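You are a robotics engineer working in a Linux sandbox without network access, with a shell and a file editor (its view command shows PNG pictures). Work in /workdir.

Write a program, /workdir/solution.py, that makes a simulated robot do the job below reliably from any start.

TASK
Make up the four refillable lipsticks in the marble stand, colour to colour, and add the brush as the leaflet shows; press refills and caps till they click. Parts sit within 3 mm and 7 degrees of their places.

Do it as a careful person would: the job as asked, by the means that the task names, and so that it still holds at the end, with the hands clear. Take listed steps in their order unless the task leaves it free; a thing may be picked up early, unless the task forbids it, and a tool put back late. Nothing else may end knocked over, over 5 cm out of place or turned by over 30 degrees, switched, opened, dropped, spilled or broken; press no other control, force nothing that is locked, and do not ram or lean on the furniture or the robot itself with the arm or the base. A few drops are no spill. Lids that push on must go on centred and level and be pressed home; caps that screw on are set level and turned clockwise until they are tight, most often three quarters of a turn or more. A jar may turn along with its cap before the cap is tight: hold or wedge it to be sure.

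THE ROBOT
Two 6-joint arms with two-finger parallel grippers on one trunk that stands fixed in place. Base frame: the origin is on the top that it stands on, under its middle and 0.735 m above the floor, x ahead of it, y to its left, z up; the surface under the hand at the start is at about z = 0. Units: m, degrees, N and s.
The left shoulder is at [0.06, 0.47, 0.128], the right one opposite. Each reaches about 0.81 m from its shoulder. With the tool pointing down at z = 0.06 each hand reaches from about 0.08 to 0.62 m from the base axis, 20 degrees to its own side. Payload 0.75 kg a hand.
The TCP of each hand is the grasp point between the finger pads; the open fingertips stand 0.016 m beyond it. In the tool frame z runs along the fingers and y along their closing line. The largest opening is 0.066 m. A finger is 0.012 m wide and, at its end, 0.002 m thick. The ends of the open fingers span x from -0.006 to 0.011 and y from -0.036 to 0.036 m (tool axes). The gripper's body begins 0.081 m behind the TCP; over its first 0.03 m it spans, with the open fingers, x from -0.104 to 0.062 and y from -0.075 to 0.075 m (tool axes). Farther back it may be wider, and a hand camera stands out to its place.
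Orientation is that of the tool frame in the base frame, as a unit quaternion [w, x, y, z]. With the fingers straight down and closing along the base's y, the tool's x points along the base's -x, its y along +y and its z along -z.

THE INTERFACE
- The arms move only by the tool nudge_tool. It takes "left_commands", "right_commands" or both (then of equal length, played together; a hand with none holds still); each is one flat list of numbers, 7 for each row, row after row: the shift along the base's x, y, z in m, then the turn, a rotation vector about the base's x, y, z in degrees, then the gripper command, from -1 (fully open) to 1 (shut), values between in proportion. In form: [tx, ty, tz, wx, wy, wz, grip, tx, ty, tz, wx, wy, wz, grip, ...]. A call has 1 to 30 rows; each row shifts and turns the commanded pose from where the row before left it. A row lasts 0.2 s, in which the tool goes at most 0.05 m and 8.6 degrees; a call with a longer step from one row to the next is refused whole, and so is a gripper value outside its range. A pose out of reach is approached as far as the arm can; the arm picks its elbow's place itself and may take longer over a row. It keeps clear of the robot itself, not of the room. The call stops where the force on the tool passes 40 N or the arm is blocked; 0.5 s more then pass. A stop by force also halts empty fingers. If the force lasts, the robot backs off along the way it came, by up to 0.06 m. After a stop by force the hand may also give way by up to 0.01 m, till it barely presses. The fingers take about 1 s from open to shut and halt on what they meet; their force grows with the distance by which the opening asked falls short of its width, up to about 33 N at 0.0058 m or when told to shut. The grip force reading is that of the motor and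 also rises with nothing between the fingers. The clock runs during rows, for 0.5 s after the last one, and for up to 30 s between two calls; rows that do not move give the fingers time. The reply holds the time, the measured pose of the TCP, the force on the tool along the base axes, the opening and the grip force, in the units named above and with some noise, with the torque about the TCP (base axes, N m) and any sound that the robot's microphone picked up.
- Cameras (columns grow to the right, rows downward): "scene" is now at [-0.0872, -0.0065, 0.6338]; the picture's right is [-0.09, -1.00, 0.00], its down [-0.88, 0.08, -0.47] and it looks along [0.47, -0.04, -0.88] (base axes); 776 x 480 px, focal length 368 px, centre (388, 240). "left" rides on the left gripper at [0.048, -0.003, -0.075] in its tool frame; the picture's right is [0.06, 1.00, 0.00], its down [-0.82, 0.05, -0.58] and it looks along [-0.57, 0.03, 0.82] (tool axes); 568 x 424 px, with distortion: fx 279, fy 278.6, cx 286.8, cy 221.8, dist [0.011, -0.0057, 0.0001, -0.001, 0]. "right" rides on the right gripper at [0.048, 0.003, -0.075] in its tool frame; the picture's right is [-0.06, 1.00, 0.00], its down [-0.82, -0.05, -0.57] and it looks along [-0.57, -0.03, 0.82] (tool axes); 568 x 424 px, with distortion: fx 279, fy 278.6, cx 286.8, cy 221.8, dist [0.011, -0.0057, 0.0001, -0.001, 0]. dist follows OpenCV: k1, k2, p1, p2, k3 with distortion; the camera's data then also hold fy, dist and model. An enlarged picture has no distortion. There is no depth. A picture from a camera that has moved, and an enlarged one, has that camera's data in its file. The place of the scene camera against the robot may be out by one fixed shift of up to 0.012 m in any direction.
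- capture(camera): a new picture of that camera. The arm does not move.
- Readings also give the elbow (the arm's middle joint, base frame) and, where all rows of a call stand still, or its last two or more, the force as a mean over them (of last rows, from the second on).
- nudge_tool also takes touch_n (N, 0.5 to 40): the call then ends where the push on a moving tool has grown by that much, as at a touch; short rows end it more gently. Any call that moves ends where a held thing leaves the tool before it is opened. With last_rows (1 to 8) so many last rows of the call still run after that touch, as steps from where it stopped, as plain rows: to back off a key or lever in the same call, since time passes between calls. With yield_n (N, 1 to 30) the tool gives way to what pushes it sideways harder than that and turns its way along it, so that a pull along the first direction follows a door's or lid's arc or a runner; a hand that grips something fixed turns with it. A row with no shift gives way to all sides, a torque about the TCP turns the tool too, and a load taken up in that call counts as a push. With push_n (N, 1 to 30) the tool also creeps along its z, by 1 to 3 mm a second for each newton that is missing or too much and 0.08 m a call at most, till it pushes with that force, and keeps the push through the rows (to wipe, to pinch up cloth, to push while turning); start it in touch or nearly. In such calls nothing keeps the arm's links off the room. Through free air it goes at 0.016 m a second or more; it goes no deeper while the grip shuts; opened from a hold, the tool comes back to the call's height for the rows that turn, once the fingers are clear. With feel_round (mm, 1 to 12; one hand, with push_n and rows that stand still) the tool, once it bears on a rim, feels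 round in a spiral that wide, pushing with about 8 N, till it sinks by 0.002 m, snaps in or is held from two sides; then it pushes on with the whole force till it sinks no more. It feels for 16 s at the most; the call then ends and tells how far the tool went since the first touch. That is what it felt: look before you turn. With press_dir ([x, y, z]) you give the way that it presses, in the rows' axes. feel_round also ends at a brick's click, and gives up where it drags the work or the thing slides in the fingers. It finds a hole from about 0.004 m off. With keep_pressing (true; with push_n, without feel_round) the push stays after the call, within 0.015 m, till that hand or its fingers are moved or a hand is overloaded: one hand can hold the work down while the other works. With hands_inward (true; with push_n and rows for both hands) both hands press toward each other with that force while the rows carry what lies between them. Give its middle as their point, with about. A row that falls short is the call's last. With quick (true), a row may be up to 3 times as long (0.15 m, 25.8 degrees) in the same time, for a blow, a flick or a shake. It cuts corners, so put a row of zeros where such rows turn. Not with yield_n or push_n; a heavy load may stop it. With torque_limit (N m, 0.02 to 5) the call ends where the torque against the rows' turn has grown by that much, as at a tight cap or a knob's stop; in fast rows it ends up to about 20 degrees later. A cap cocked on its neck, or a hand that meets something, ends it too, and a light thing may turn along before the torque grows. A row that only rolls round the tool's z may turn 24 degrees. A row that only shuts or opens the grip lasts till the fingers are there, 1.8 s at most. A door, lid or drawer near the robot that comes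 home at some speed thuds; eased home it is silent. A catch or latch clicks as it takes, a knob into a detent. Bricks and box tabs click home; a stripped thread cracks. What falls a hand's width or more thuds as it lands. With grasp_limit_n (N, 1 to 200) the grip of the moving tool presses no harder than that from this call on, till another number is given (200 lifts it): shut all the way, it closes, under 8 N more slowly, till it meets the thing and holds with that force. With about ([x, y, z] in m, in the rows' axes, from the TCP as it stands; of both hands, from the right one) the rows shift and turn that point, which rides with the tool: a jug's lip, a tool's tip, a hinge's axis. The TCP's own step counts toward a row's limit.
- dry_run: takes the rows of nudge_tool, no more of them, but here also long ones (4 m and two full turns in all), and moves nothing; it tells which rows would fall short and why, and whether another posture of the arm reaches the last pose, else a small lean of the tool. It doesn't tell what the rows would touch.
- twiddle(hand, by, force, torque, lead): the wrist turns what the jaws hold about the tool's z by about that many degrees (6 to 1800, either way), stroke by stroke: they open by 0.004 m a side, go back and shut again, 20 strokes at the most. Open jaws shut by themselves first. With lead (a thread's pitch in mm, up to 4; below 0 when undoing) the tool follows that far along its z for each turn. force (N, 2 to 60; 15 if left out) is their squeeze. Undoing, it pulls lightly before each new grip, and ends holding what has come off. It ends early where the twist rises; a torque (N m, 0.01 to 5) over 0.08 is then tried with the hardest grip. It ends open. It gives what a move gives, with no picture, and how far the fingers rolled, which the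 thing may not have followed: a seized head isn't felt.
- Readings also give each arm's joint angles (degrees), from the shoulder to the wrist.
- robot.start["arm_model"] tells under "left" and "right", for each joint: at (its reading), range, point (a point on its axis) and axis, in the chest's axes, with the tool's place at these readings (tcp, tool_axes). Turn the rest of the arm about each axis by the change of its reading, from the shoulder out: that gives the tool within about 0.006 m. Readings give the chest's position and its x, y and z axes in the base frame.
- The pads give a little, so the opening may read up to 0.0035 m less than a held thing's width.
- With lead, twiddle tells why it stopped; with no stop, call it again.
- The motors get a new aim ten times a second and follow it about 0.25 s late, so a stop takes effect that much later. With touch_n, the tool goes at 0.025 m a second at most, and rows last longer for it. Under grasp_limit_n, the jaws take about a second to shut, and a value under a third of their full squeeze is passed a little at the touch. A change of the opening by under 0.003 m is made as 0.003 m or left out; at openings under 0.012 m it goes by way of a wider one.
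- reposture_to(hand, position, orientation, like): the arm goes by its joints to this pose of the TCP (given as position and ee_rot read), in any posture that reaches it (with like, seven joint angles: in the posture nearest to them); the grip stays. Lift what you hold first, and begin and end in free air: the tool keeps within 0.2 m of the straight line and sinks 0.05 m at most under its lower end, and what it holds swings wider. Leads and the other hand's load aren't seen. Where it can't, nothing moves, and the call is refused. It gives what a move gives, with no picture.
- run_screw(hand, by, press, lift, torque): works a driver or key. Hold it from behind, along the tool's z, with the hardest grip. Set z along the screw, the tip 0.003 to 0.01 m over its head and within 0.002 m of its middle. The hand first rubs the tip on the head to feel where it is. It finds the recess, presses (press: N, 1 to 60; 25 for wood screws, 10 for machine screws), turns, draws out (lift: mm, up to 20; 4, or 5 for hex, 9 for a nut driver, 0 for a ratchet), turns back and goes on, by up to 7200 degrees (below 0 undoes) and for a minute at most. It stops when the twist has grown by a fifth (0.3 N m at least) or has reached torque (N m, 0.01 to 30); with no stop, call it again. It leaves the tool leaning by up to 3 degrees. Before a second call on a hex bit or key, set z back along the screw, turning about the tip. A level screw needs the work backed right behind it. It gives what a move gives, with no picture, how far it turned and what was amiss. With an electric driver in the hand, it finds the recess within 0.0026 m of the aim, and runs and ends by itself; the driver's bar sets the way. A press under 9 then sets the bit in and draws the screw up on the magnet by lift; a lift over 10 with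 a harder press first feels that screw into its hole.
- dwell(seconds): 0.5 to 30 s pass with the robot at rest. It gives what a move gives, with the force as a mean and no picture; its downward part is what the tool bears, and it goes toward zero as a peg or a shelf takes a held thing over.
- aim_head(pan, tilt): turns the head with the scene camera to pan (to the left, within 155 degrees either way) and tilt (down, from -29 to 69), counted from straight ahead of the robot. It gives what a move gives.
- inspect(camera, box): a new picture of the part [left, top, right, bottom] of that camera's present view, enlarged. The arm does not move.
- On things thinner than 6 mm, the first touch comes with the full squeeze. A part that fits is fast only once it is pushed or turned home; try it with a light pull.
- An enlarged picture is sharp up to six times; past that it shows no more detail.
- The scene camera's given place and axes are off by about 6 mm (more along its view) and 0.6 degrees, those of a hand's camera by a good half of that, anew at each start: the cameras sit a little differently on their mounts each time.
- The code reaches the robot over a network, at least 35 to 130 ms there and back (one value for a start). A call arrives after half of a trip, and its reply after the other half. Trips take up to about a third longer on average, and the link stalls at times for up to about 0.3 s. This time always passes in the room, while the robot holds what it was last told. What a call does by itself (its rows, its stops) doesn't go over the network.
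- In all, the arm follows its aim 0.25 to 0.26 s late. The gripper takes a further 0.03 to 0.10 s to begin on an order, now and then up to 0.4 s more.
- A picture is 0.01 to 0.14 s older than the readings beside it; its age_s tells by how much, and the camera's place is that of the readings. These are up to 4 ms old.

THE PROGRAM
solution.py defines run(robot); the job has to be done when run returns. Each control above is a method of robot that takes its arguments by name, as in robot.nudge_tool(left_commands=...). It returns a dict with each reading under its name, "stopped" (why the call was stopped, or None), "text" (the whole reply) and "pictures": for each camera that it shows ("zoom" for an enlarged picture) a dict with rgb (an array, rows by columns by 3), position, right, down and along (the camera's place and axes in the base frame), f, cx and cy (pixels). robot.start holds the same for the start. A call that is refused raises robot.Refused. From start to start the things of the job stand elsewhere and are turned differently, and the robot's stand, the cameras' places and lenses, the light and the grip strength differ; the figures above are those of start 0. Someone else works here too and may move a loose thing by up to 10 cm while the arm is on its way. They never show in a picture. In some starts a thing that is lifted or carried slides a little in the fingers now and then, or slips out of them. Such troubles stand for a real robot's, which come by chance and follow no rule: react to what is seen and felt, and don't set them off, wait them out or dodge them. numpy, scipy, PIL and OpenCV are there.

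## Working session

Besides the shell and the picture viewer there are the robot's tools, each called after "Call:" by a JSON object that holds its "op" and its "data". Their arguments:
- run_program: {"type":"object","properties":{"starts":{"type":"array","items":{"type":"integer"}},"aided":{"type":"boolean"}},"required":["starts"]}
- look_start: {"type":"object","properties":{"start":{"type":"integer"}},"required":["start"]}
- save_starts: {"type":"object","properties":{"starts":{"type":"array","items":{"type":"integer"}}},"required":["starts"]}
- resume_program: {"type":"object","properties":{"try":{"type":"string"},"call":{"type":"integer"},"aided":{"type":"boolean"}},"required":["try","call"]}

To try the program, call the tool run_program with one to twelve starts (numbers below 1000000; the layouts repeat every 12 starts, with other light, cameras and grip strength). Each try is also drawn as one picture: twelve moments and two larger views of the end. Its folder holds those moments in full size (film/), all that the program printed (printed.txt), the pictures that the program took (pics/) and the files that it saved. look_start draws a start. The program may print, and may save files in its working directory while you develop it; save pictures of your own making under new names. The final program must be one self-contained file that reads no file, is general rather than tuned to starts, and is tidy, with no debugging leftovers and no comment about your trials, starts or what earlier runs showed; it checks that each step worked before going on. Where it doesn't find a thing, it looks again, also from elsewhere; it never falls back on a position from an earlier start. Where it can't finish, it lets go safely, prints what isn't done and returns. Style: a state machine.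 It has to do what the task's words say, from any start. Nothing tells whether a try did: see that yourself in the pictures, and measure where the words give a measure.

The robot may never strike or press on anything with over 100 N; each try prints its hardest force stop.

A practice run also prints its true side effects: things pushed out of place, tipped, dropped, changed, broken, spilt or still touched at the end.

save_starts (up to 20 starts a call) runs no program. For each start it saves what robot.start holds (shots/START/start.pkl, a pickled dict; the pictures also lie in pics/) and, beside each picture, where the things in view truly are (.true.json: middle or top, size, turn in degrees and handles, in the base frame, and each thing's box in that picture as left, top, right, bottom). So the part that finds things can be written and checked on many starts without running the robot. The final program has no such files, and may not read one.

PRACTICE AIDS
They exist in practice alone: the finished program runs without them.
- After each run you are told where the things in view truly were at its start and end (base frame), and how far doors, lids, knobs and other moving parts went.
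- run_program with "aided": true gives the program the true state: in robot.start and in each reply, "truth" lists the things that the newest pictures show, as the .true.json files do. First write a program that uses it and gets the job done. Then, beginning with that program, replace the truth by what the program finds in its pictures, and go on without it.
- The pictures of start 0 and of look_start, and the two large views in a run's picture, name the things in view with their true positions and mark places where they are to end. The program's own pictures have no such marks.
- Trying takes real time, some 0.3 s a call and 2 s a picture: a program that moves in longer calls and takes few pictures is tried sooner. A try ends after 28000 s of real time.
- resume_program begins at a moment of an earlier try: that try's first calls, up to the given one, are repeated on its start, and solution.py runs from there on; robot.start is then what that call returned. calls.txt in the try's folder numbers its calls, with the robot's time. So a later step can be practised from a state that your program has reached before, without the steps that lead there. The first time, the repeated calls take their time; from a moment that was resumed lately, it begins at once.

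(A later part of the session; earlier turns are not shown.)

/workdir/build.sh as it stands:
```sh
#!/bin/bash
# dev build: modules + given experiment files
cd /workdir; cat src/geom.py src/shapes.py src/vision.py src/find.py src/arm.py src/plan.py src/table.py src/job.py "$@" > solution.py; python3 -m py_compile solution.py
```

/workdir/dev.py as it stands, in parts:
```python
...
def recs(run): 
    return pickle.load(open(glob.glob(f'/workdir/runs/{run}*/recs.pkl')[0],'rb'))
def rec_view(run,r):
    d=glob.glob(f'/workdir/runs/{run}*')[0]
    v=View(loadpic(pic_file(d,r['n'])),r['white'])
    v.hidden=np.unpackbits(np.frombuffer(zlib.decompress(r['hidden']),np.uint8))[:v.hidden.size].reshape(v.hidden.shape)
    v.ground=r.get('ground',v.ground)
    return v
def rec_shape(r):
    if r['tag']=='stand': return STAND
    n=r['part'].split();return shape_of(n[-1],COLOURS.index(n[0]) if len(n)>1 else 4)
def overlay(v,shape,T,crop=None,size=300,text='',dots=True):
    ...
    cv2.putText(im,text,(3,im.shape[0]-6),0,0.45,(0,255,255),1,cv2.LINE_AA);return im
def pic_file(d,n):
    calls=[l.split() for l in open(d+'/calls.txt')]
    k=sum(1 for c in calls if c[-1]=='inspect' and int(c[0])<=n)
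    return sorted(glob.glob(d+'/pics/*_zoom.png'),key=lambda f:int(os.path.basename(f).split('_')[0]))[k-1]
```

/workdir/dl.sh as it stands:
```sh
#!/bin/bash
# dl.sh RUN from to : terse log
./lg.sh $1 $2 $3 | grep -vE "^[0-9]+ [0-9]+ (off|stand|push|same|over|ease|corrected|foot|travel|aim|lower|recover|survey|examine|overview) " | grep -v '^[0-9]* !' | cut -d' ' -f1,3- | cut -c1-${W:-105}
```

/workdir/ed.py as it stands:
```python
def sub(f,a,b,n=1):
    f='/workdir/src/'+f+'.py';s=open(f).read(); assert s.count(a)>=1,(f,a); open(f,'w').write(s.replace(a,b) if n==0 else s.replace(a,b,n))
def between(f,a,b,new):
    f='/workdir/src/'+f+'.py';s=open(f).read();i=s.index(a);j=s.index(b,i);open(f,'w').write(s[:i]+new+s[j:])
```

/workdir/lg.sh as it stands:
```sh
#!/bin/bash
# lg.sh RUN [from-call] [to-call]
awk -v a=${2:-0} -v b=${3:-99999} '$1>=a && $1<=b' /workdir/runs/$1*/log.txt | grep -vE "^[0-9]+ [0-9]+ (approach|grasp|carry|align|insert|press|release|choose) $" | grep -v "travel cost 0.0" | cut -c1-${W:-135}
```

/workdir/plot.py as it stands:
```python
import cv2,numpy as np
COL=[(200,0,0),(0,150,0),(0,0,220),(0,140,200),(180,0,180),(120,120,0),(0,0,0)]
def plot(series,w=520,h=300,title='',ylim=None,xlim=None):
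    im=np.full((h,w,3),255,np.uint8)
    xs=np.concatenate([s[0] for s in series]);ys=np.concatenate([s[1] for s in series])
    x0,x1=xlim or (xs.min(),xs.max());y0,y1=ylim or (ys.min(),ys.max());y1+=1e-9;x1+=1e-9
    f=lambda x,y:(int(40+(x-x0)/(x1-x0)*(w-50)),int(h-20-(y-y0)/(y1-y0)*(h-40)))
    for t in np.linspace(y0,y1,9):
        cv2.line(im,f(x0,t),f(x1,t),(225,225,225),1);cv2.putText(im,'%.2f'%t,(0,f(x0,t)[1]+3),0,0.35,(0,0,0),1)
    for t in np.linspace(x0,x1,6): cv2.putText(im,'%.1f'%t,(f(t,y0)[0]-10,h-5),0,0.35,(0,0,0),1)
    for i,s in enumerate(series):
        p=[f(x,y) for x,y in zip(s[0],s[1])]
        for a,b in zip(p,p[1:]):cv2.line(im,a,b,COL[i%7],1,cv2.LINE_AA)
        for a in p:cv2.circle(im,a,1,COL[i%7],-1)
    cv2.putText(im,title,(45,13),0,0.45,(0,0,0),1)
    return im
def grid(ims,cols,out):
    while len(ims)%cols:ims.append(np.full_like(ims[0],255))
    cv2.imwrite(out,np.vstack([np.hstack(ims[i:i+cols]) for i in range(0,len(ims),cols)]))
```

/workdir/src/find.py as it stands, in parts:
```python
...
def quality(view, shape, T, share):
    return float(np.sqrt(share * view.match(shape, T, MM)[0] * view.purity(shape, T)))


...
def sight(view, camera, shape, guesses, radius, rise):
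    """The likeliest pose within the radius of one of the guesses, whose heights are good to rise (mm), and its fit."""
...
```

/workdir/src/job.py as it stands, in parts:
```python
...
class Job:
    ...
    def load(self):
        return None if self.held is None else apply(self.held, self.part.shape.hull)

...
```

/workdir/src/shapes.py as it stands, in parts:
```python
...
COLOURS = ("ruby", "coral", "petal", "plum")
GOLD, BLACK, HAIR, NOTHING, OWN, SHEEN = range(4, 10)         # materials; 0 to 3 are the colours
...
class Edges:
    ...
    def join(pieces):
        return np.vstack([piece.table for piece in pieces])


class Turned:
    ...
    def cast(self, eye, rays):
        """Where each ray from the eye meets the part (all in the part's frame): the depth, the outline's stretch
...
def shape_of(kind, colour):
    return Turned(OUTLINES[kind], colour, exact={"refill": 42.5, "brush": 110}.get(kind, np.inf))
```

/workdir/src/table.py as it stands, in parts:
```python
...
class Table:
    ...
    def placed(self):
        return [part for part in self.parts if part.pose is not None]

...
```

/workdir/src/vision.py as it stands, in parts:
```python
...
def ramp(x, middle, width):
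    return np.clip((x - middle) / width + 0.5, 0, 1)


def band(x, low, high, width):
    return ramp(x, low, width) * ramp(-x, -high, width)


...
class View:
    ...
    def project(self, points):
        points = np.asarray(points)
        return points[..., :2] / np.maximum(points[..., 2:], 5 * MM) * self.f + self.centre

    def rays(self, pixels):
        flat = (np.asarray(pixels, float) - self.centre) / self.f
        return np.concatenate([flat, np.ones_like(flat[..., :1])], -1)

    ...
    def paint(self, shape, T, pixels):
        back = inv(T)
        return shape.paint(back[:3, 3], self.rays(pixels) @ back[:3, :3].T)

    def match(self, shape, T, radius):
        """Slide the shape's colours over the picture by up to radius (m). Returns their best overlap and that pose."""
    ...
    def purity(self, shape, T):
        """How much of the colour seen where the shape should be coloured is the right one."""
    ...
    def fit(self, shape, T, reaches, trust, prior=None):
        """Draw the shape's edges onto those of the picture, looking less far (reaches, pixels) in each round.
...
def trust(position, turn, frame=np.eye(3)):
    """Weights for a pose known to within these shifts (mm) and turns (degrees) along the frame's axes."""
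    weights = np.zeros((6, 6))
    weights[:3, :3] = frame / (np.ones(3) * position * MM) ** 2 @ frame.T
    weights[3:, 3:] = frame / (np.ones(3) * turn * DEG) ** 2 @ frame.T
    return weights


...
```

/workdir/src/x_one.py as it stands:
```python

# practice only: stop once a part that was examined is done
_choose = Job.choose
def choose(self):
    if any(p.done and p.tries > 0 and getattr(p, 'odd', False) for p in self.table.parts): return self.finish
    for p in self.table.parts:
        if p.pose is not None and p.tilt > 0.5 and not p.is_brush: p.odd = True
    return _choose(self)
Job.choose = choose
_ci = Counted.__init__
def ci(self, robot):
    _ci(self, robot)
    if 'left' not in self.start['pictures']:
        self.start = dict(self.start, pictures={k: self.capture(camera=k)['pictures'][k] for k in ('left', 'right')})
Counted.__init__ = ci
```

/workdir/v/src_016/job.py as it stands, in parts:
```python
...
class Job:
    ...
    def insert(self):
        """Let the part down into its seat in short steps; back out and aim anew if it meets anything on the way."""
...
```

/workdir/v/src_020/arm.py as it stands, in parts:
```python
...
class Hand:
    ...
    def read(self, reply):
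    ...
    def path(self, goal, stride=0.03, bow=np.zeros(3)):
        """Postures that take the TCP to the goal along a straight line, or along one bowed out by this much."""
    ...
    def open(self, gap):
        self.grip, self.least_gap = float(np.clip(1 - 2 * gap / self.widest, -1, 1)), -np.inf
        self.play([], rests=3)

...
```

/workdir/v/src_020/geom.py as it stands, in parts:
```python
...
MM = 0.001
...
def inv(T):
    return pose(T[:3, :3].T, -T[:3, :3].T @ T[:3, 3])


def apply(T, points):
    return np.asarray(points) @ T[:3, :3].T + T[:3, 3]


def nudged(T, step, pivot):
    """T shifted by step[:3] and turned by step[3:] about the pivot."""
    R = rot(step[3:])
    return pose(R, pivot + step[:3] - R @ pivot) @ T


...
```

Call:
{"op": "resume_program", "data": {"try": "021_start26", "call": 35, "aided": true}}

```text
start 26: the program ran to its end; ended at 2386 s after 1325 calls; force stops 0; side effects: none; picture: runs/025_start26/film.png
truly, at the start (base frame, m): marble stand middle [0.158, -0.024, 0.013], turned -105.0 degrees; lipstick case middle [0.022, 0.267, 0.019], turned -90.0 degrees; lipstick case middle [0.084, 0.174, 0.019], turned -90.0 degrees; lipstick case middle [0.02, 0.182, 0.019], turned -90.0 degrees; lipstick case middle [0.082, 0.262, 0.019], turned -90.0 degrees; short lip brush middle [0.168, -0.276, 0.017], turned 0.0 degrees; lipstick refill middle [0.089, -0.243, 0.032], turned -90.0 degrees; refill case cap middle [0.202, 0.176, 0.028], turned -90.0 degrees; lipstick refill middle [0.004, -0.243, 0.032], turned -40.0 degrees; refill case cap middle [0.144, 0.268, 0.028], turned -90.0 degrees; lipstick refill middle [0.104, -0.313, 0.032], turned 10.0 degrees; refill case cap middle [0.206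, 0.261, 0.028], turned -90.0 degrees; lipstick refill middle [0.019, -0.313, 0.032], turned 60.0 degrees; refill case cap middle [0.142, 0.182, 0.028], turned -90.0 degrees; refill leaflet middle [0.395, -0.034, 0.133], turned -86.0 degrees; refill tray middle [0.079, -0.278, 0.009], turned -90.0 degrees
truly, at the end (base frame, m): marble stand middle [0.158, -0.024, 0.013], turned -105.0 degrees; lipstick case middle [0.188, 0.067, 0.029], turned -104.0 degrees; lipstick case middle [0.175, 0.02, 0.029], turned -45.0 degrees; lipstick case middle [0.162, -0.029, 0.029], turned -132.0 degrees; lipstick case middle [0.149, -0.077, 0.029], turned -15.0 degrees; short lip brush middle [0.138, -0.122, 0.069], turned -164.0 degrees; refill case cap middle [0.188, 0.067, 0.068], turned -145.0 degrees; refill case cap middle [0.175, 0.02, 0.068], turned -124.0 degrees; refill case cap middle [0.162, -0.029, 0.068], turned -60.0 degrees; lipstick refill middle [0.252, -0.108, 0.028], turned 15.0 degrees; refill case cap middle [0.142, 0.182, 0.028], turned -90.0 degrees; refill tray middle [0.079, -0.278, 0.009], turned -90.0 degrees; case tray middle [0.112, 0.222, 0.008], turned -90.0 degrees; refill leaflet middle [0.395, -0.034, 0.133], turned -86.0 degrees
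Not done: plum refill, plum cap
real 2811 s
```

```bash
cd /workdir; export OMP_NUM_THREADS=1; grep -E " (plan|resting|examined|use|found|UPSET|gone|BLOCKED|pressed) " runs/025_start26/log.txt | cut -d' ' -f1,3- | cut -c1-78 | awk 'NR>13' | grep -v "found.*True" | head -48
```

```text
19 plan plum case cost 0.77 left lean 7
31 use cost 0.45 True
54 pressed plum case 7.8 False
58 plan petal case cost 0.35 left lean 0
71 use cost 0.39 True
86 pressed petal case 5.7 False
90 plan coral case cost 0.33 left lean 0
103 use cost 0.44 True
115 pressed coral case 7.1 False
119 plan ruby case cost 0.34 left lean 0
132 use cost 0.33 True
144 pressed ruby case 9.1 False
148 plan ruby refill cost 0.58 right lean 7
162 use cost 0.56 True
185 pressed ruby refill 10.7 True
189 plan coral refill cost 0.11 right lean 0
201 use cost 0.08 True
216 pressed coral refill 12.4 True
220 plan petal refill cost 0.06 right lean 0
233 use cost 0.09 True
252 pressed petal refill 21.3 True
256 plan plum refill cost 0.01 right lean 0
269 use cost 0.14 True
279 BLOCKED 
286 use cost 0.26 True
295 BLOCKED 
302 use cost 0.36 True
323 BLOCKED 
326 BLOCKED 
331 use cost 0.55 True
338 BLOCKED 
345 use cost 0.74 True
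353 BLOCKED 
360 use cost 0.74 True
373 BLOCKED 
380 use cost 0.83 True
397 BLOCKED 
418 resting plum refill 0.79 [246.8 -122.6 26.8] [0.0 -0.0 1.0] [-0.7 -1.3 -1.
418 plan plum refill cost 0.02 right lean 0
430 use cost 0.15 True
438 BLOCKED 
445 use cost 0.23 True
455 BLOCKED 
462 use cost 0.36 True
470 BLOCKED 
477 use cost 0.36 True
485 BLOCKED 
492 use cost 0.40 True
```

```bash
cd /workdir; export OMP_NUM_THREADS=1; cat > iv.py <<'E'
from dev import *
for run in ('025_start26','020_start15','020_start20'):
    out=[]
    for r in recs(run):
        if r['tag']=='part' and r['part']!='brush' and (r['n']<150 or 'cap' in r['part'] and run[:3]=='020'):
            cam=r['tool']@inv(r['mount']); sh=rec_shape(r); P=cam@r['T']; v=rec_view(run,r)
            F=nudged(P,np.r_[0,0,0,np.pi*X],apply(P,sh.middle))
            out.append('%s %s/%.2f'%(r['part'].split()[1][:3],r['text'].split()[3],sight(v,cam,sh,[F],10*MM,5)[0]))
    print(run,' '.join(out))
E
python3 iv.py; ./dl.sh 025_start26 26 58 | grep -E "held|check|part" | cut -c1-80
```

```text
025_start26 cas 0.60/0.00 cas 0.60/0.00 cas 0.75/0.00 cas 0.70/0.00 cas 0.84/0.47 cas 0.83/0.51 cas 0.79/0.00 cas 0.81/0.45
020_start15 cas 0.72/0.41 cas 0.68/0.00 cas 0.74/0.42 cas 0.70/0.37 cas 0.82/0.71 cas 0.80/0.64 cas 0.81/0.56 cas 0.78/0.52 ref 0.68/0.60 ref 0.72/0.57 cap 0.83/0.47 cap 0.84/0.50 cap 0.86/0.56 cap 0.86/0.53 cap 0.88/0.59 cap 0.87/0.60 cap 0.89/0.49 cap 0.86/0.48
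020_start20 cas 0.70/0.00 cas 0.69/0.00 cas 0.70/0.43 cas 0.62/0.33 cas 0.00/0.00 cas 0.85/0.68 cas 0.84/0.65 cap 0.77/0.46 cap 0.66/0.30 cap 0.87/0.50 cap 0.88/0.44 cap 0.89/0.57 cap 0.89/0.59 cap 0.88/0.41 cap 0.86/0.47
31 held 0.67 [-0.2 0.4 1.8 -0.5 1.0 0.1]
33 held 0.71 [-0.0 0.0 0.0 -0.0 -0.0 0.0]
36 held 0.71 [-0.0 0.0 0.0 -0.0 0.0 0.0]
58 check plum case 0.58 [-0.1 0.0 -1.1 0.1 -0.2 -0.0]
```

```bash
cd /workdir; export OMP_NUM_THREADS=1; python3 - <<'E'
from ed import *
sub('x_one','''    if any(p.done''','''    if not hasattr(self, 't0'):
        self.t0 = self.robot.clock
        for p in self.table.placed(): p.unsure = True
    if self.robot.clock > self.t0 + 330: return self.finish
    if any(p.done''')
E
./build.sh src/devlog.py src/x_one.py
```

```text
(no output)
```

Call:
{"op": "resume_program", "data": {"try": "021_start26", "call": 35, "aided": true}}

```text
start 26: the program ran to its end; ended at 435 s after 168 calls; force stops 0; side effects: none; picture: runs/026_start26/film.png
truly, at the start (base frame, m): marble stand middle [0.158, -0.024, 0.013], turned -105.0 degrees; lipstick case middle [0.022, 0.267, 0.019], turned -90.0 degrees; lipstick case middle [0.084, 0.174, 0.019], turned -90.0 degrees; lipstick case middle [0.02, 0.182, 0.019], turned -90.0 degrees; lipstick case middle [0.082, 0.262, 0.019], turned -90.0 degrees; short lip brush middle [0.168, -0.276, 0.017], turned 0.0 degrees; lipstick refill middle [0.089, -0.243, 0.032], turned -90.0 degrees; refill case cap middle [0.202, 0.176, 0.028], turned -90.0 degrees; lipstick refill middle [0.004, -0.243, 0.032], turned -40.0 degrees; refill case cap middle [0.144, 0.268, 0.028], turned -90.0 degrees; lipstick refill middle [0.104, -0.313, 0.032], turned 10.0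 degrees; refill case cap middle [0.206, 0.261, 0.028], turned -90.0 degrees; lipstick refill middle [0.019, -0.313, 0.032], turned 60.0 degrees; refill case cap middle [0.142, 0.182, 0.028], turned -90.0 degrees; refill leaflet middle [0.395, -0.034, 0.133], turned -86.0 degrees; refill tray middle [0.079, -0.278, 0.009], turned -90.0 degrees
truly, at the end (base frame, m): marble stand middle [0.158, -0.024, 0.013], turned -105.0 degrees; lipstick case middle [0.022, 0.267, 0.019], turned -90.0 degrees; lipstick case middle [0.084, 0.174, 0.019], turned -90.0 degrees; lipstick case middle [0.02, 0.182, 0.019], turned -90.0 degrees; lipstick case middle [0.258, -0.118, 0.012], turned 30.0 degrees; short lip brush middle [0.168, -0.276, 0.017], turned 0.0 degrees; lipstick refill middle [0.089, -0.243, 0.032], turned -90.0 degrees; refill case cap middle [0.202, 0.175, 0.028], turned -90.0 degrees; lipstick refill middle [0.004, -0.243, 0.032], turned -40.0 degrees; refill case cap middle [0.15, 0.268, 0.028], turned -89.0 degrees; lipstick refill middle [0.104, -0.313, 0.032], turned 10.0 degrees; refill case cap middle [0.206, 0.261, 0.028], turned -90.0 degrees; lipstick refill middle [0.019, -0.313, 0.032], turned 60.0 degrees; refill case cap middle [0.142, 0.182, 0.028], turned -90.0 degrees; refill tray middle [0.079, -0.278, 0.009], turned -90.0 degrees; case tray middle [0.112, 0.222, 0.008], turned -90.0 degrees
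Not done: plum case, petal case, coral case, ruby case, ruby refill, coral refill, petal refill, plum refill, plum cap, petal cap, coral cap, ruby cap, brush
real 397 s
```

Call:
{"op": "resume_program", "data": {"try": "020_start22", "call": 73, "aided": true}}

```text
start 22: the program ran to its end; ended at 380 s after 129 calls; force stops 0; side effects: none; picture: runs/027_start22/film.png
truly, at the start (base frame, m): marble stand middle [0.119, -0.029, 0.013], turned -85.0 degrees; lipstick case middle [0.006, 0.289, 0.019], turned -89.0 degrees; lipstick case middle [0.069, 0.197, 0.019], turned -89.0 degrees; lipstick case middle [0.005, 0.204, 0.019], turned -89.0 degrees; lipstick case middle [0.066, 0.285, 0.019], turned -89.0 degrees; short lip brush middle [0.172, -0.265, 0.017], turned 2.0 degrees; lipstick refill middle [0.091, -0.233, 0.032], turned -88.0 degrees; refill case cap middle [0.187, 0.2, 0.028], turned -89.0 degrees; lipstick refill middle [0.006, -0.237, 0.032], turned -38.0 degrees; refill case cap middle [0.128, 0.292, 0.028], turned -89.0 degrees; lipstick refill middle [0.109, -0.303, 0.032], turned 12.0 degrees; refill case cap middle [0.19, 0.286, 0.028], turned -89.0 degrees; lipstick refill middle [0.024, -0.306, 0.032], turned 62.0 degrees; refill case cap middle [0.127, 0.206, 0.028], turned -89.0 degrees; refill leaflet middle [0.392, -0.032, 0.133], turned -102.0 degrees; refill tray middle [0.083, -0.269, 0.009], turned -88.0 degrees
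truly, at the end (base frame, m): marble stand middle [0.119, -0.029, 0.013], turned -85.0 degrees; lipstick case middle [0.117, 0.068, 0.029], turned -111.0 degrees; lipstick case middle [0.069, 0.197, 0.019], turned -89.0 degrees; lipstick case middle [0.125, -0.032, 0.029], turned -104.0 degrees; lipstick case middle [0.129, -0.082, 0.029], turned -77.0 degrees; short lip brush middle [0.172, -0.265, 0.017], turned 2.0 degrees; lipstick refill middle [0.091, -0.233, 0.032], turned -88.0 degrees; refill case cap middle [0.187, 0.2, 0.028], turned -89.0 degrees; lipstick refill middle [0.006, -0.237, 0.032], turned -38.0 degrees; refill case cap middle [0.128, 0.292, 0.028], turned -89.0 degrees; lipstick refill middle [0.109, -0.303, 0.032], turned 12.0 degrees; refill case cap middle [0.19, 0.286, 0.028], turned -89.0 degrees; lipstick refill middle [0.024, -0.306, 0.032], turned 62.0 degrees; refill case cap middle [0.127, 0.206, 0.028], turned -89.0 degrees; case tray middle [0.097, 0.245, 0.008], turned -89.0 degrees; refill tray middle [0.083, -0.269, 0.009], turned -88.0 degrees
Not done: coral case, ruby refill, coral refill, petal refill, plum refill, plum cap, petal cap, coral cap, ruby cap, brush
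real 388 s
```

Call:
{"op": "resume_program", "data": {"try": "021_start29", "call": 239, "aided": true}}

```text
start 29: the program ran to its end; ended at 749 s after 233 calls; force stops 0; side effects: none; picture: runs/028_start29/film.png
truly, at the start (base frame, m): marble stand middle [0.163, -0.031, 0.013], turned -76.0 degrees; lipstick case middle [0.086, 0.264, 0.019], turned -91.0 degrees; lipstick case middle [0.147, 0.17, 0.019], turned -91.0 degrees; lipstick case middle [0.083, 0.179, 0.019], turned -91.0 degrees; lipstick case middle [0.146, 0.258, 0.019], turned -91.0 degrees; short lip brush middle [0.23, -0.276, 0.017], turned 0.0 degrees; lipstick refill middle [0.151, -0.242, 0.032], turned -90.0 degrees; refill case cap middle [0.265, 0.171, 0.028], turned -91.0 degrees; lipstick refill middle [0.066, -0.242, 0.032], turned -40.0 degrees; refill case cap middle [0.208, 0.264, 0.028], turned -91.0 degrees; lipstick refill middle [0.166, -0.312, 0.032], turned 10.0 degrees; refill case cap middle [0.27, 0.257, 0.028], turned -91.0 degrees; lipstick refill middle [0.081, -0.312, 0.032], turned 60.0 degrees; refill case cap middle [0.205, 0.178, 0.028], turned -91.0 degrees; refill leaflet middle [0.455, 0.007, 0.133], turned -89.0 degrees; case tray middle [0.175, 0.218, 0.008], turned -91.0 degrees
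truly, at the end (base frame, m): marble stand middle [0.165, -0.031, 0.013], turned -76.0 degrees; lipstick case middle [0.148, 0.063, 0.029], turned -96.0 degrees; lipstick case middle [0.16, 0.016, 0.029], turned -103.0 degrees; lipstick case middle [0.171, -0.034, 0.029], turned -83.0 degrees; lipstick case middle [0.183, -0.082, 0.029], turned -77.0 degrees; short lip brush middle [0.23, -0.277, 0.017], turned 0.0 degrees; lipstick refill middle [0.148, 0.063, 0.056], turned -153.0 degrees; refill case cap middle [0.265, 0.171, 0.028], turned -91.0 degrees; lipstick refill middle [0.16, 0.016, 0.056], turned -92.0 degrees; refill case cap middle [0.208, 0.264, 0.028], turned -91.0 degrees; lipstick refill middle [0.134, -0.124, 0.008], turned -149.0 degrees; refill case cap middle [0.27, 0.257, 0.028], turned -91.0 degrees; lipstick refill middle [0.081, -0.313, 0.032], turned 60.0 degrees; refill case cap middle [0.205, 0.178, 0.028], turned -91.0 degrees; refill tray middle [0.141, -0.278, 0.009], turned -90.0 degrees; case tray middle [0.175, 0.218, 0.008], turned -91.0 degrees
grasp: the part is not between the fingers
grasp: the fingers don't get round the part
grasp: the part is not between the fingers
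Not done: coral case, ruby case, ruby refill, coral refill, petal refill, plum refill, plum cap, petal cap, coral cap, ruby cap, brush
real 706 s
```

```bash
cd /workdir; export OMP_NUM_THREADS=1; for r in 026_start26 028_start29; do echo $r; grep -E " (plan|resting|examined|use|UPSET|gone|BLOCKED|pressed|shut) " runs/$r/log.txt | cut -c1-88 | head -24; done
```

```text
026_start26
22 117 resting plum case 0.89 [110.7 248.2 20.1] [0.0 -0.0 -1.0] [4.9 -0.3 1.8]
22 117 plan plum case cost 11.57 left lean 150
31 138 shut 22.4 32.8
34 141 use cost 9.02 False
50 172 resting plum case 0.92 [250.6 -129.7 11.5] [0.5 -0.9 0.0] [3.1 -8.3 -6.0]
50 172 plan plum case cost 15.45 right lean 50
65 205 resting plum case 0.90 [250.6 -129.7 11.2] [0.5 -0.9 0.0] [6.5 -0.3 -7.8]
65 205 plan plum case cost 15.46 right lean 50
80 238 resting plum case 0.92 [250.3 -129.7 11.2] [0.5 -0.9 0.0] [3.1 -1.3 -7.8]
80 238 plan plum case cost 15.61 right lean 50
95 272 resting plum case 0.91 [250.5 -129.8 11.1] [0.5 -0.9 0.0] [3.2 -1.4 -8.0]
95 272 plan plum case cost 15.47 right lean 50
110 307 resting plum case 0.91 [250.2 -129.8 11.3] [0.5 -0.9 0.0] [3.0 -1.4 -7.7]
110 307 plan plum case cost 15.50 right lean 50
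125 340 resting plum case 0.90 [250.5 -129.7 11.0] [0.5 -0.9 0.0] [3.2 -1.3 -8.0]
125 340 plan plum case cost 15.49 right lean 50
140 373 resting plum case 0.91 [250.6 -129.9 11.1] [0.5 -0.9 0.0] [3.3 -1.4 -7.9]
140 373 plan plum case cost 15.43 right lean 50
155 407 resting plum case 0.90 [250.4 -129.7 11.3] [0.5 -0.9 0.0] [6.0 -0.5 -7.7]
155 407 plan plum case cost 15.54 right lean 50
028_start29
59 451 resting coral case 0.48 [167.8 12.6 49.5] [-0.0 -0.0 1.0] [18.2 -10.7 8.4]
59 451 examined coral case 0.54 [167.8 12.6 49.5] [-0.0 -0.0 1.0] [18.2 -10.7 8.4]
59 451 plan coral case cost 0.35 left lean 0
92 493 resting coral case 0.47 [167.3 14.2 42.2] [-0.5 0.9 0.0] [17.3 -9.3 1.0]
92 493 examined coral case 0.53 [171.0 -2.0 24.0] [-0.1 0.4 0.9] [21.0 -25.6 -17.2]
92 493 plan coral case cost 8.96 left lean 7
103 517 shut 19.8 32.6
103 517 UPSET the part is not between the fingers
117 544 resting coral case 0.48 [167.2 13.0 33.4] [0.0 -0.0 1.0] [1.8 3.2 11.4]
117 544 examined coral case 0.55 [166.0 5.6 13.4] [0.1 0.2 1.0] [0.6 -4.3 -8.6]
117 544 plan coral case cost 26.61 left lean 7
126 561 UPSET the fingers don't get round the part
139 580 resting coral case 0.46 [139.9 10.7 34.7] [-0.4 0.9 -0.0] [-18.0 11.4 10.6]
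139 580 examined coral case 0.52 [140.9 7.3 17.1] [0.1 0.2 -1.0] [-17.0 8.0 -7.0]
139 580 plan coral case cost 41.74 right lean 166
145 621 plan coral refill cost 0.00 left lean 0
155 635 shut 15.3 32.6
172 656 pressed coral refill 31.9 False
176 661 plan coral case cost 41.74 right lean 166
188 702 shut 0.0 16.7
188 702 UPSET the part is not between the fingers
201 719 resting coral case 0.39 [135.5 19.4 37.1] [-0.1 -1.0 -0.0] [4.4 1.1 15.8]
201 719 examined coral case 0.45 [135.5 19.4 37.1] [-0.1 -1.0 -0.0] [4.4 1.1 15.8]
```

```bash
cd /workdir; export OMP_NUM_THREADS=1; ./lg.sh 026_start26 50 63 | cut -c1-90; python3 - <<'E'
import sys; sys.path.insert(0,'/workdir')
from dev import *
ims=[]
for r in recs('026_start26'):
    if r['tag']=='part' and 50<r['n']<75:
        ims.append(overlay(rec_view('026_start26',r),rec_shape(r),r['T'],None,520,r['text'][:40]))
grid(ims[:2],2,'v/m.png')
E
```

```text
50 172 resting plum case 0.92 [250.6 -129.7 11.5] [0.5 -0.9 0.0] [3.1 -8.3 -6.0]
50 172 plan plum case cost 15.45 right lean 50
55 190 part 0.35 [-3.0 -0.2 -2.0 -0.6 -0.3 -0.5]
55 190 survey 
62 198 overview [151.0 -34.7 29.1 -104.3]
62 198 found plum case 0.51 [244.1 -129.5 19.0] [-0.0 -0.0 1.0] True
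62 198 examine Traceback (most recent call last):
  File "<stdin>", line 6, in <module>
  File "/workdir/dev.py", line 26, in rec_view
    v.hidden=np.unpackbits(np.frombuffer(zlib.decompress(r['hidden']),np.uint8))[:v.hidden.size].reshape(v.hidden.shape)
             ~~~~~~~~~~~~~~~~~~~~~~~~~~~~~~~~~~~~~~~~~~~~~~~~~~~~~~~~~~~~~~~~~~~~~~~~~~~~~~~~~~~~~~~~~~~^^^^^^^^^^^^^^^^
ValueError: cannot reshape array of size 239128 into shape (480,776)
```

View /workdir/v/m.png

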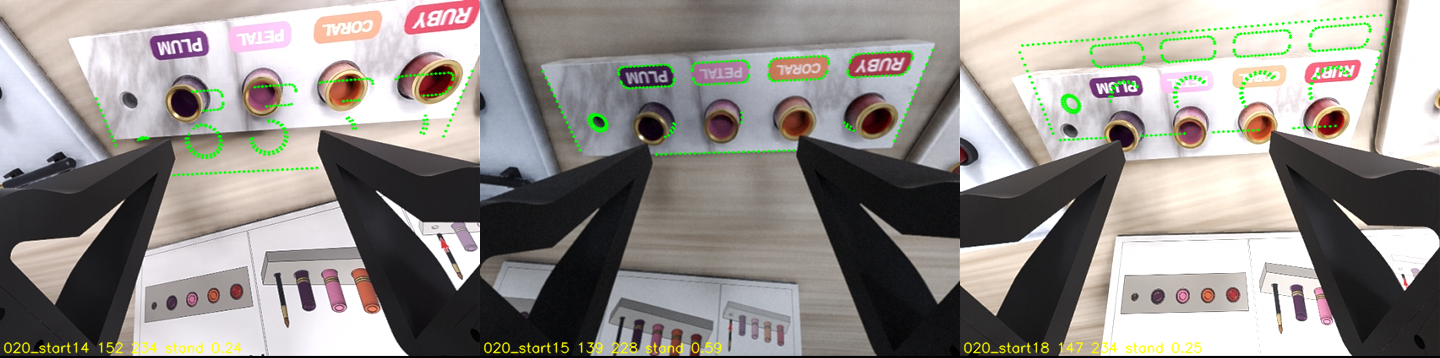

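```bash
cd /workdir; export OMP_NUM_THREADS=1; head -3 runs/026_start26/calls.txt; ls runs/026_start26/pics | grep png | head -5; python3 - <<'E'
s=open('/workdir/dev.py').read()
i=s.index('def pic_file')
s=s[:i]+'''def pic_file(d,n):
    calls=[l.split() for l in open(d+'/calls.txt')]
    files=sorted(glob.glob(d+'/pics/*_zoom.png'),key=lambda f:int(os.path.basename(f).split('_')[0]))
    off=next((int(c[0])-1 for c in calls if c[-1]=='capture'),0)
    ins=[int(c[0])-off for c in calls if c[-1]=='inspect']
    return files[len(files)-1-sum(1 for c in ins if c>n)]
'''
open('/workdir/dev.py','w').write(s)
E
python3 - <<'E'
import sys; sys.path.insert(0,'/workdir')
from dev import *
ims=[]
for r in recs('026_start26'):
    if r['tag']=='part' and 50<r['n']<75:
        v=rec_view('026_start26',r); sh=rec_shape(r)
        print(v.match(sh,r['T'],MM)[0],v.purity(sh,r['T']),v.fit(sh,r['T'],(3,2.5),trust(3,3))[1])
        ims+= [overlay(v,sh,r['T'],None,400,r['text'][:30])[:298],overlay(v,sh,r['T'],120,298,'',False)]
cv2.imwrite('v/m.png',np.hstack(ims[:2]))
E
```

```text
1 1.7 s nudge_tool
2 5.3 s nudge_tool
3 5.3 s inspect
044_zoom.png
045_left.png
046_right.png
049_zoom.png
053_zoom.png
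0.5773671269416809 0.22718849778175354 0.9033163151644708
0.5663329362869263 0.15446500480175018 0.9046184478188252
```

View /workdir/v/m.png

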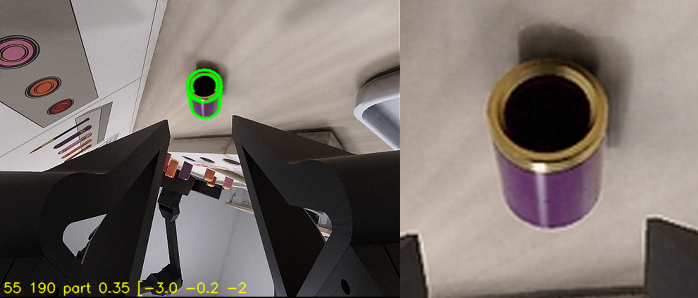

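```bash
cd /workdir; export OMP_NUM_THREADS=1; cat > pu.py <<'E'
from dev import *
def parts(v,sh,T):
    c=v.project(apply(T,sh.box)); lo,hi=np.clip([c.min(0),c.max(0)],0,v.size-1).astype(int)
    cols,rows=(x.ravel() for x in np.meshgrid(*(np.arange(a,b+1,2) for a,b in zip(lo,hi))))
    back=inv(T); _,st,sq=sh.cast(back[:3,3],v.rays(np.c_[cols,rows])@back[:3,:3].T)
    m=v.paint(sh,T,np.c_[cols,rows])<GOLD
    hsv=cv2.cvtColor(v.image/255,cv2.COLOR_RGB2HSV)[rows,cols]; hsv[:,0]=(hsv[:,0]+180)%360-180
    for s in np.unique(st[m]):
        k=m&(st==s)
        if k.sum()>15: print('   stretch',s,k.sum(),'maps',np.array([l[rows,cols][k].mean() for l in v.maps[:4]]),'hsv',np.median(hsv[k],0))
low=[]
for run in ['026_start26']+[d.split('/')[-1] for d in sorted(glob.glob('runs/02[01]_*'))]+['019_start5']:
    for r in recs(run):
        if r['tag']=='part' and 0<float(r['text'].split()[3])<0.56 and len(low)<7 and (run[:3]!='026' or r['n']<60):
            v=rec_view(run,r);sh=rec_shape(r);print(run,r['n'],r['part'],r['text'].split()[3],'purity %.2f match %.2f'%(v.purity(sh,r['T']),v.match(sh,r['T'],MM)[0]),v.white if hasattr(v,'white') else r['white']);parts(v,sh,r['T']);low.append(1)
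E
python3 pu.py
```

```text
026_start26 55 plum case 0.35 purity 0.23 match 0.58 [1.01 0.98 1.01]
   stretch 8 141 maps [0.11 0.13 0.01 0.06] hsv [-33.71   0.78   0.02]
   stretch 9 76 maps [0.   0.11 0.   0.  ] hsv [-16.79   0.72   0.01]
020_start12 21 plum case 0.45 purity 0.40 match 0.59 [1.07 0.99 0.94]
   stretch 7 16 maps [0.   0.74 0.   0.  ] hsv [24.73  0.62  0.26]
   stretch 8 123 maps [0.1  0.09 0.06 0.31] hsv [-36.28   0.83   0.06]
   stretch 9 163 maps [0.09 0.02 0.14 0.13] hsv [-35.97   0.72   0.03]
020_start12 290 plum cap 0.48 purity 0.43 match 0.56 [1.07 0.99 0.94]
   stretch 6 110 maps [0.   0.   0.97 0.03] hsv [-32.31   0.29   0.31]
   stretch 7 62 maps [0.   0.   0.29 0.62] hsv [-44.16   0.37   0.19]
   stretch 8 247 maps [0.02 0.09 0.37 0.43] hsv [-38.3    0.47   0.13]
   stretch 10 147 maps [0.03 0.13 0.17 0.6 ] hsv [-42.99   0.49   0.12]
020_start21 333 plum cap 0.52 purity 0.50 match 0.58 [1.06 0.98 0.95]
   stretch 6 150 maps [0.   0.   0.96 0.03] hsv [-33.39   0.3    0.43]
   stretch 7 68 maps [0.   0.   0.2  0.66] hsv [-45.47   0.36   0.28]
   stretch 8 271 maps [0.   0.06 0.28 0.53] hsv [-41.13   0.45   0.22]
   stretch 10 156 maps [0.01 0.08 0.19 0.63] hsv [-45.85   0.46   0.22]
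020_start23 37 plum case 0.53 purity 0.55 match 0.63 [1.02 1.   0.98]
   stretch 7 18 maps [0.03 0.14 0.   0.  ] hsv [36.24  0.54  0.29]
   stretch 8 176 maps [0.04 0.15 0.04 0.46] hsv [-48.22   0.77   0.05]
   stretch 9 173 maps [0.09 0.07 0.   0.03] hsv [-20.99   0.73   0.01]
021_start24 21 plum case 0.55 purity 0.51 match 0.63 [1.02 1.   0.99]
   stretch 8 159 maps [0.05 0.14 0.01 0.35] hsv [-46.83   0.82   0.04]
   stretch 9 130 maps [0.05 0.12 0.   0.01] hsv [-13.33   0.82   0.01]
021_start24 50 plum case 0.52 purity 0.56 match 0.65 [1.04 1.   0.96]
   stretch 8 83 maps [0.12 0.18 0.04 0.21] hsv [-25.78   0.8    0.04]
   stretch 9 142 maps [0.03 0.12 0.03 0.38] hsv [-43.74   0.79   0.04]
```

```bash
cd /workdir; export OMP_NUM_THREADS=1; cat > cs.py <<'E'
from dev import *
out={k:[] for k in range(4)}; items=[]
for d in sorted(glob.glob('runs/020_*')+glob.glob('runs/021_*')):
    run=d.split('/')[-1]; seen=set()
    for r in recs(run):
        if r['tag'] in('part','check') and r['part']!='brush' and (r['tag'],r['part']) not in seen:
            w=r['text'].split(); sc=float(w[3] if r['tag']=='part' else w[5])
            if sc<0.4: continue
            try: v=rec_view(run,r)
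            except Exception: continue
            seen.add((r['tag'],r['part']))
            sh=rec_shape(r);T=r['T'];k=COLOURS.index(r['part'].split()[0])
            c=v.project(apply(T,sh.box)); lo,hi=np.clip([c.min(0),c.max(0)],0,v.size-1).astype(int)
            cols,rows=(x.ravel() for x in np.meshgrid(*(np.arange(a,b+1,3) for a,b in zip(lo,hi))))
            m=(v.paint(sh,T,np.c_[cols,rows])==k)&(v.hidden[rows,cols]==0)
            hsv=cv2.cvtColor(v.image/255,cv2.COLOR_RGB2HSV)[rows[m],cols[m]]; hsv[:,0]=(hsv[:,0]+180)%360-180
            items.append((run,r['n'],r['tag'],r['part'],k,sc,hsv))
pickle.dump(items,open('v/cols.pkl','wb'))
im=np.full((400,1200,3),255,np.uint8); col=[(0,0,200),(0,140,255),(200,120,255),(90,0,90)]
rng=np.random.default_rng(0)
pts=[(it[4],p) for it in items for p in it[6][rng.permutation(len(it[6]))[:40]]]
for i in rng.permutation(len(pts)):
    k,(h,s,v)=pts[i]
    cv2.circle(im,(int((h+90)*4.4),int(399-v*380)),1,col[k],-1); 
    if k>1 and -60<h<-15: cv2.circle(im,(int(620+s*560),int(399-v*380)),1,col[k],-1)
for h in range(-80,41,20): cv2.putText(im,str(h),(int((h+90)*4.4)-8,12),0,0.4,(0,0,0),1)
for v in (0.2,0.4,0.6,0.8): cv2.line(im,(0,int(399-v*380)),(1199,int(399-v*380)),(200,200,200),1)
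cv2.imwrite('v/m.png',im)
E
python3 cs.py
```

```text
(no output)
```

View /workdir/v/m.png

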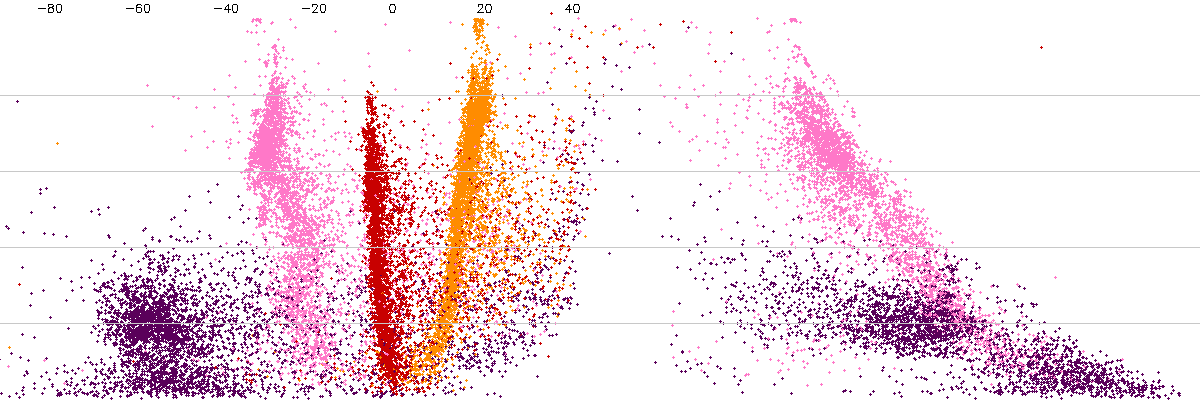

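```bash
cd /workdir; export OMP_NUM_THREADS=1; cat > q.py <<'E'
from dev import *
# match * purity of recorded fits, for the right colour and for the best wrong one
items=pickle.load(open('v/cols.pkl','rb')); want={(i[0],i[1],i[2]) for i in items if i[4]>=2 or i[1]%3==0}|{('026_start26',55,'part'),('026_start26',70,'part')}
res={}
for run in sorted({w[0] for w in want}):
    for r in recs(run):
        if (run,r['n'],r['tag']) in want:
            v=rec_view(run,r); c,kind=r['part'].split(); k=COLOURS.index(c)
            q=[quality(v,shape_of(kind,j),r['T'],0.85) if j==k or {j,k} in({2,3},{0,1}) else 0 for j in range(4)]
            res.setdefault(c,[]).append((q[k],max(q[:k]+q[k+1:])))
for c,a in res.items():
    a=np.array(a); print(c,len(a),'right: lowest',np.sort(a[:,0])[:5],'median %.2f'%np.median(a[:,0]),'wrong: highest',np.sort(a[:,1])[-3:])
E
python3 q.py; python3 - <<'E'
from ed import *
between('vision','        lit = ramp(vivid * value, 0.02, 0.02)','                     band(hue, 34, 62, 6)','''        lit, bright = ramp(vivid * value, 0.02, 0.02), ramp(vivid * value, 0.05, 0.03)
        split = -31 - 9 * ramp(value, 0.45, 0.2)              # petal grows redder in the shade, and so does plum
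        self.maps = [band(hue, -12, 6, 6) * ramp(vivid, 0.48, 0.16) * bright,
                     band(hue, 6, 28, 6) * ramp(vivid, 0.4, 0.12) * bright,
                     band(hue, split, -11, 6) * band(vivid, 0.15, 0.75, 0.1) * bright,
                     band(hue, -95, split, 8) * ramp(vivid, 0.22, 0.14) * lit * ramp(-value, -0.65, 0.2),
''')
E
python3 q.py
```

```text
plum 117 right: lowest [0.27 0.33 0.43 0.48 0.49] median 0.69 wrong: highest [0.37 0.38 0.45]
petal 111 right: lowest [0.54 0.62 0.64 0.65 0.67] median 0.75 wrong: highest [0.09 0.11 0.11]
coral 44 right: lowest [0.75 0.76 0.77 0.77 0.77] median 0.82 wrong: highest [0.13 0.22 0.28]
ruby 45 right: lowest [0.67 0.68 0.68 0.68 0.69] median 0.79 wrong: highest [0.35 0.36 0.38]
plum 117 right: lowest [0.42 0.43 0.6  0.62 0.62] median 0.72 wrong: highest [0.23 0.24 0.25]
petal 111 right: lowest [0.55 0.64 0.64 0.66 0.66] median 0.74 wrong: highest [0.17 0.18 0.18]
coral 44 right: lowest [0.76 0.76 0.77 0.78 0.78] median 0.82 wrong: highest [0.13 0.21 0.26]
ruby 45 right: lowest [0.67 0.68 0.68 0.68 0.7 ] median 0.78 wrong: highest [0.36 0.37 0.38]src/find.py:100: RuntimeWarning: invalid value encountered in sqrt
  return float(np.sqrt(share * view.match(shape, T, MM)[0] * view.purity(shape, T)))
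src/find.py:100: RuntimeWarning: invalid value encountered in sqrt
  return float(np.sqrt(share * view.match(shape, T, MM)[0] * view.purity(shape, T)))
```

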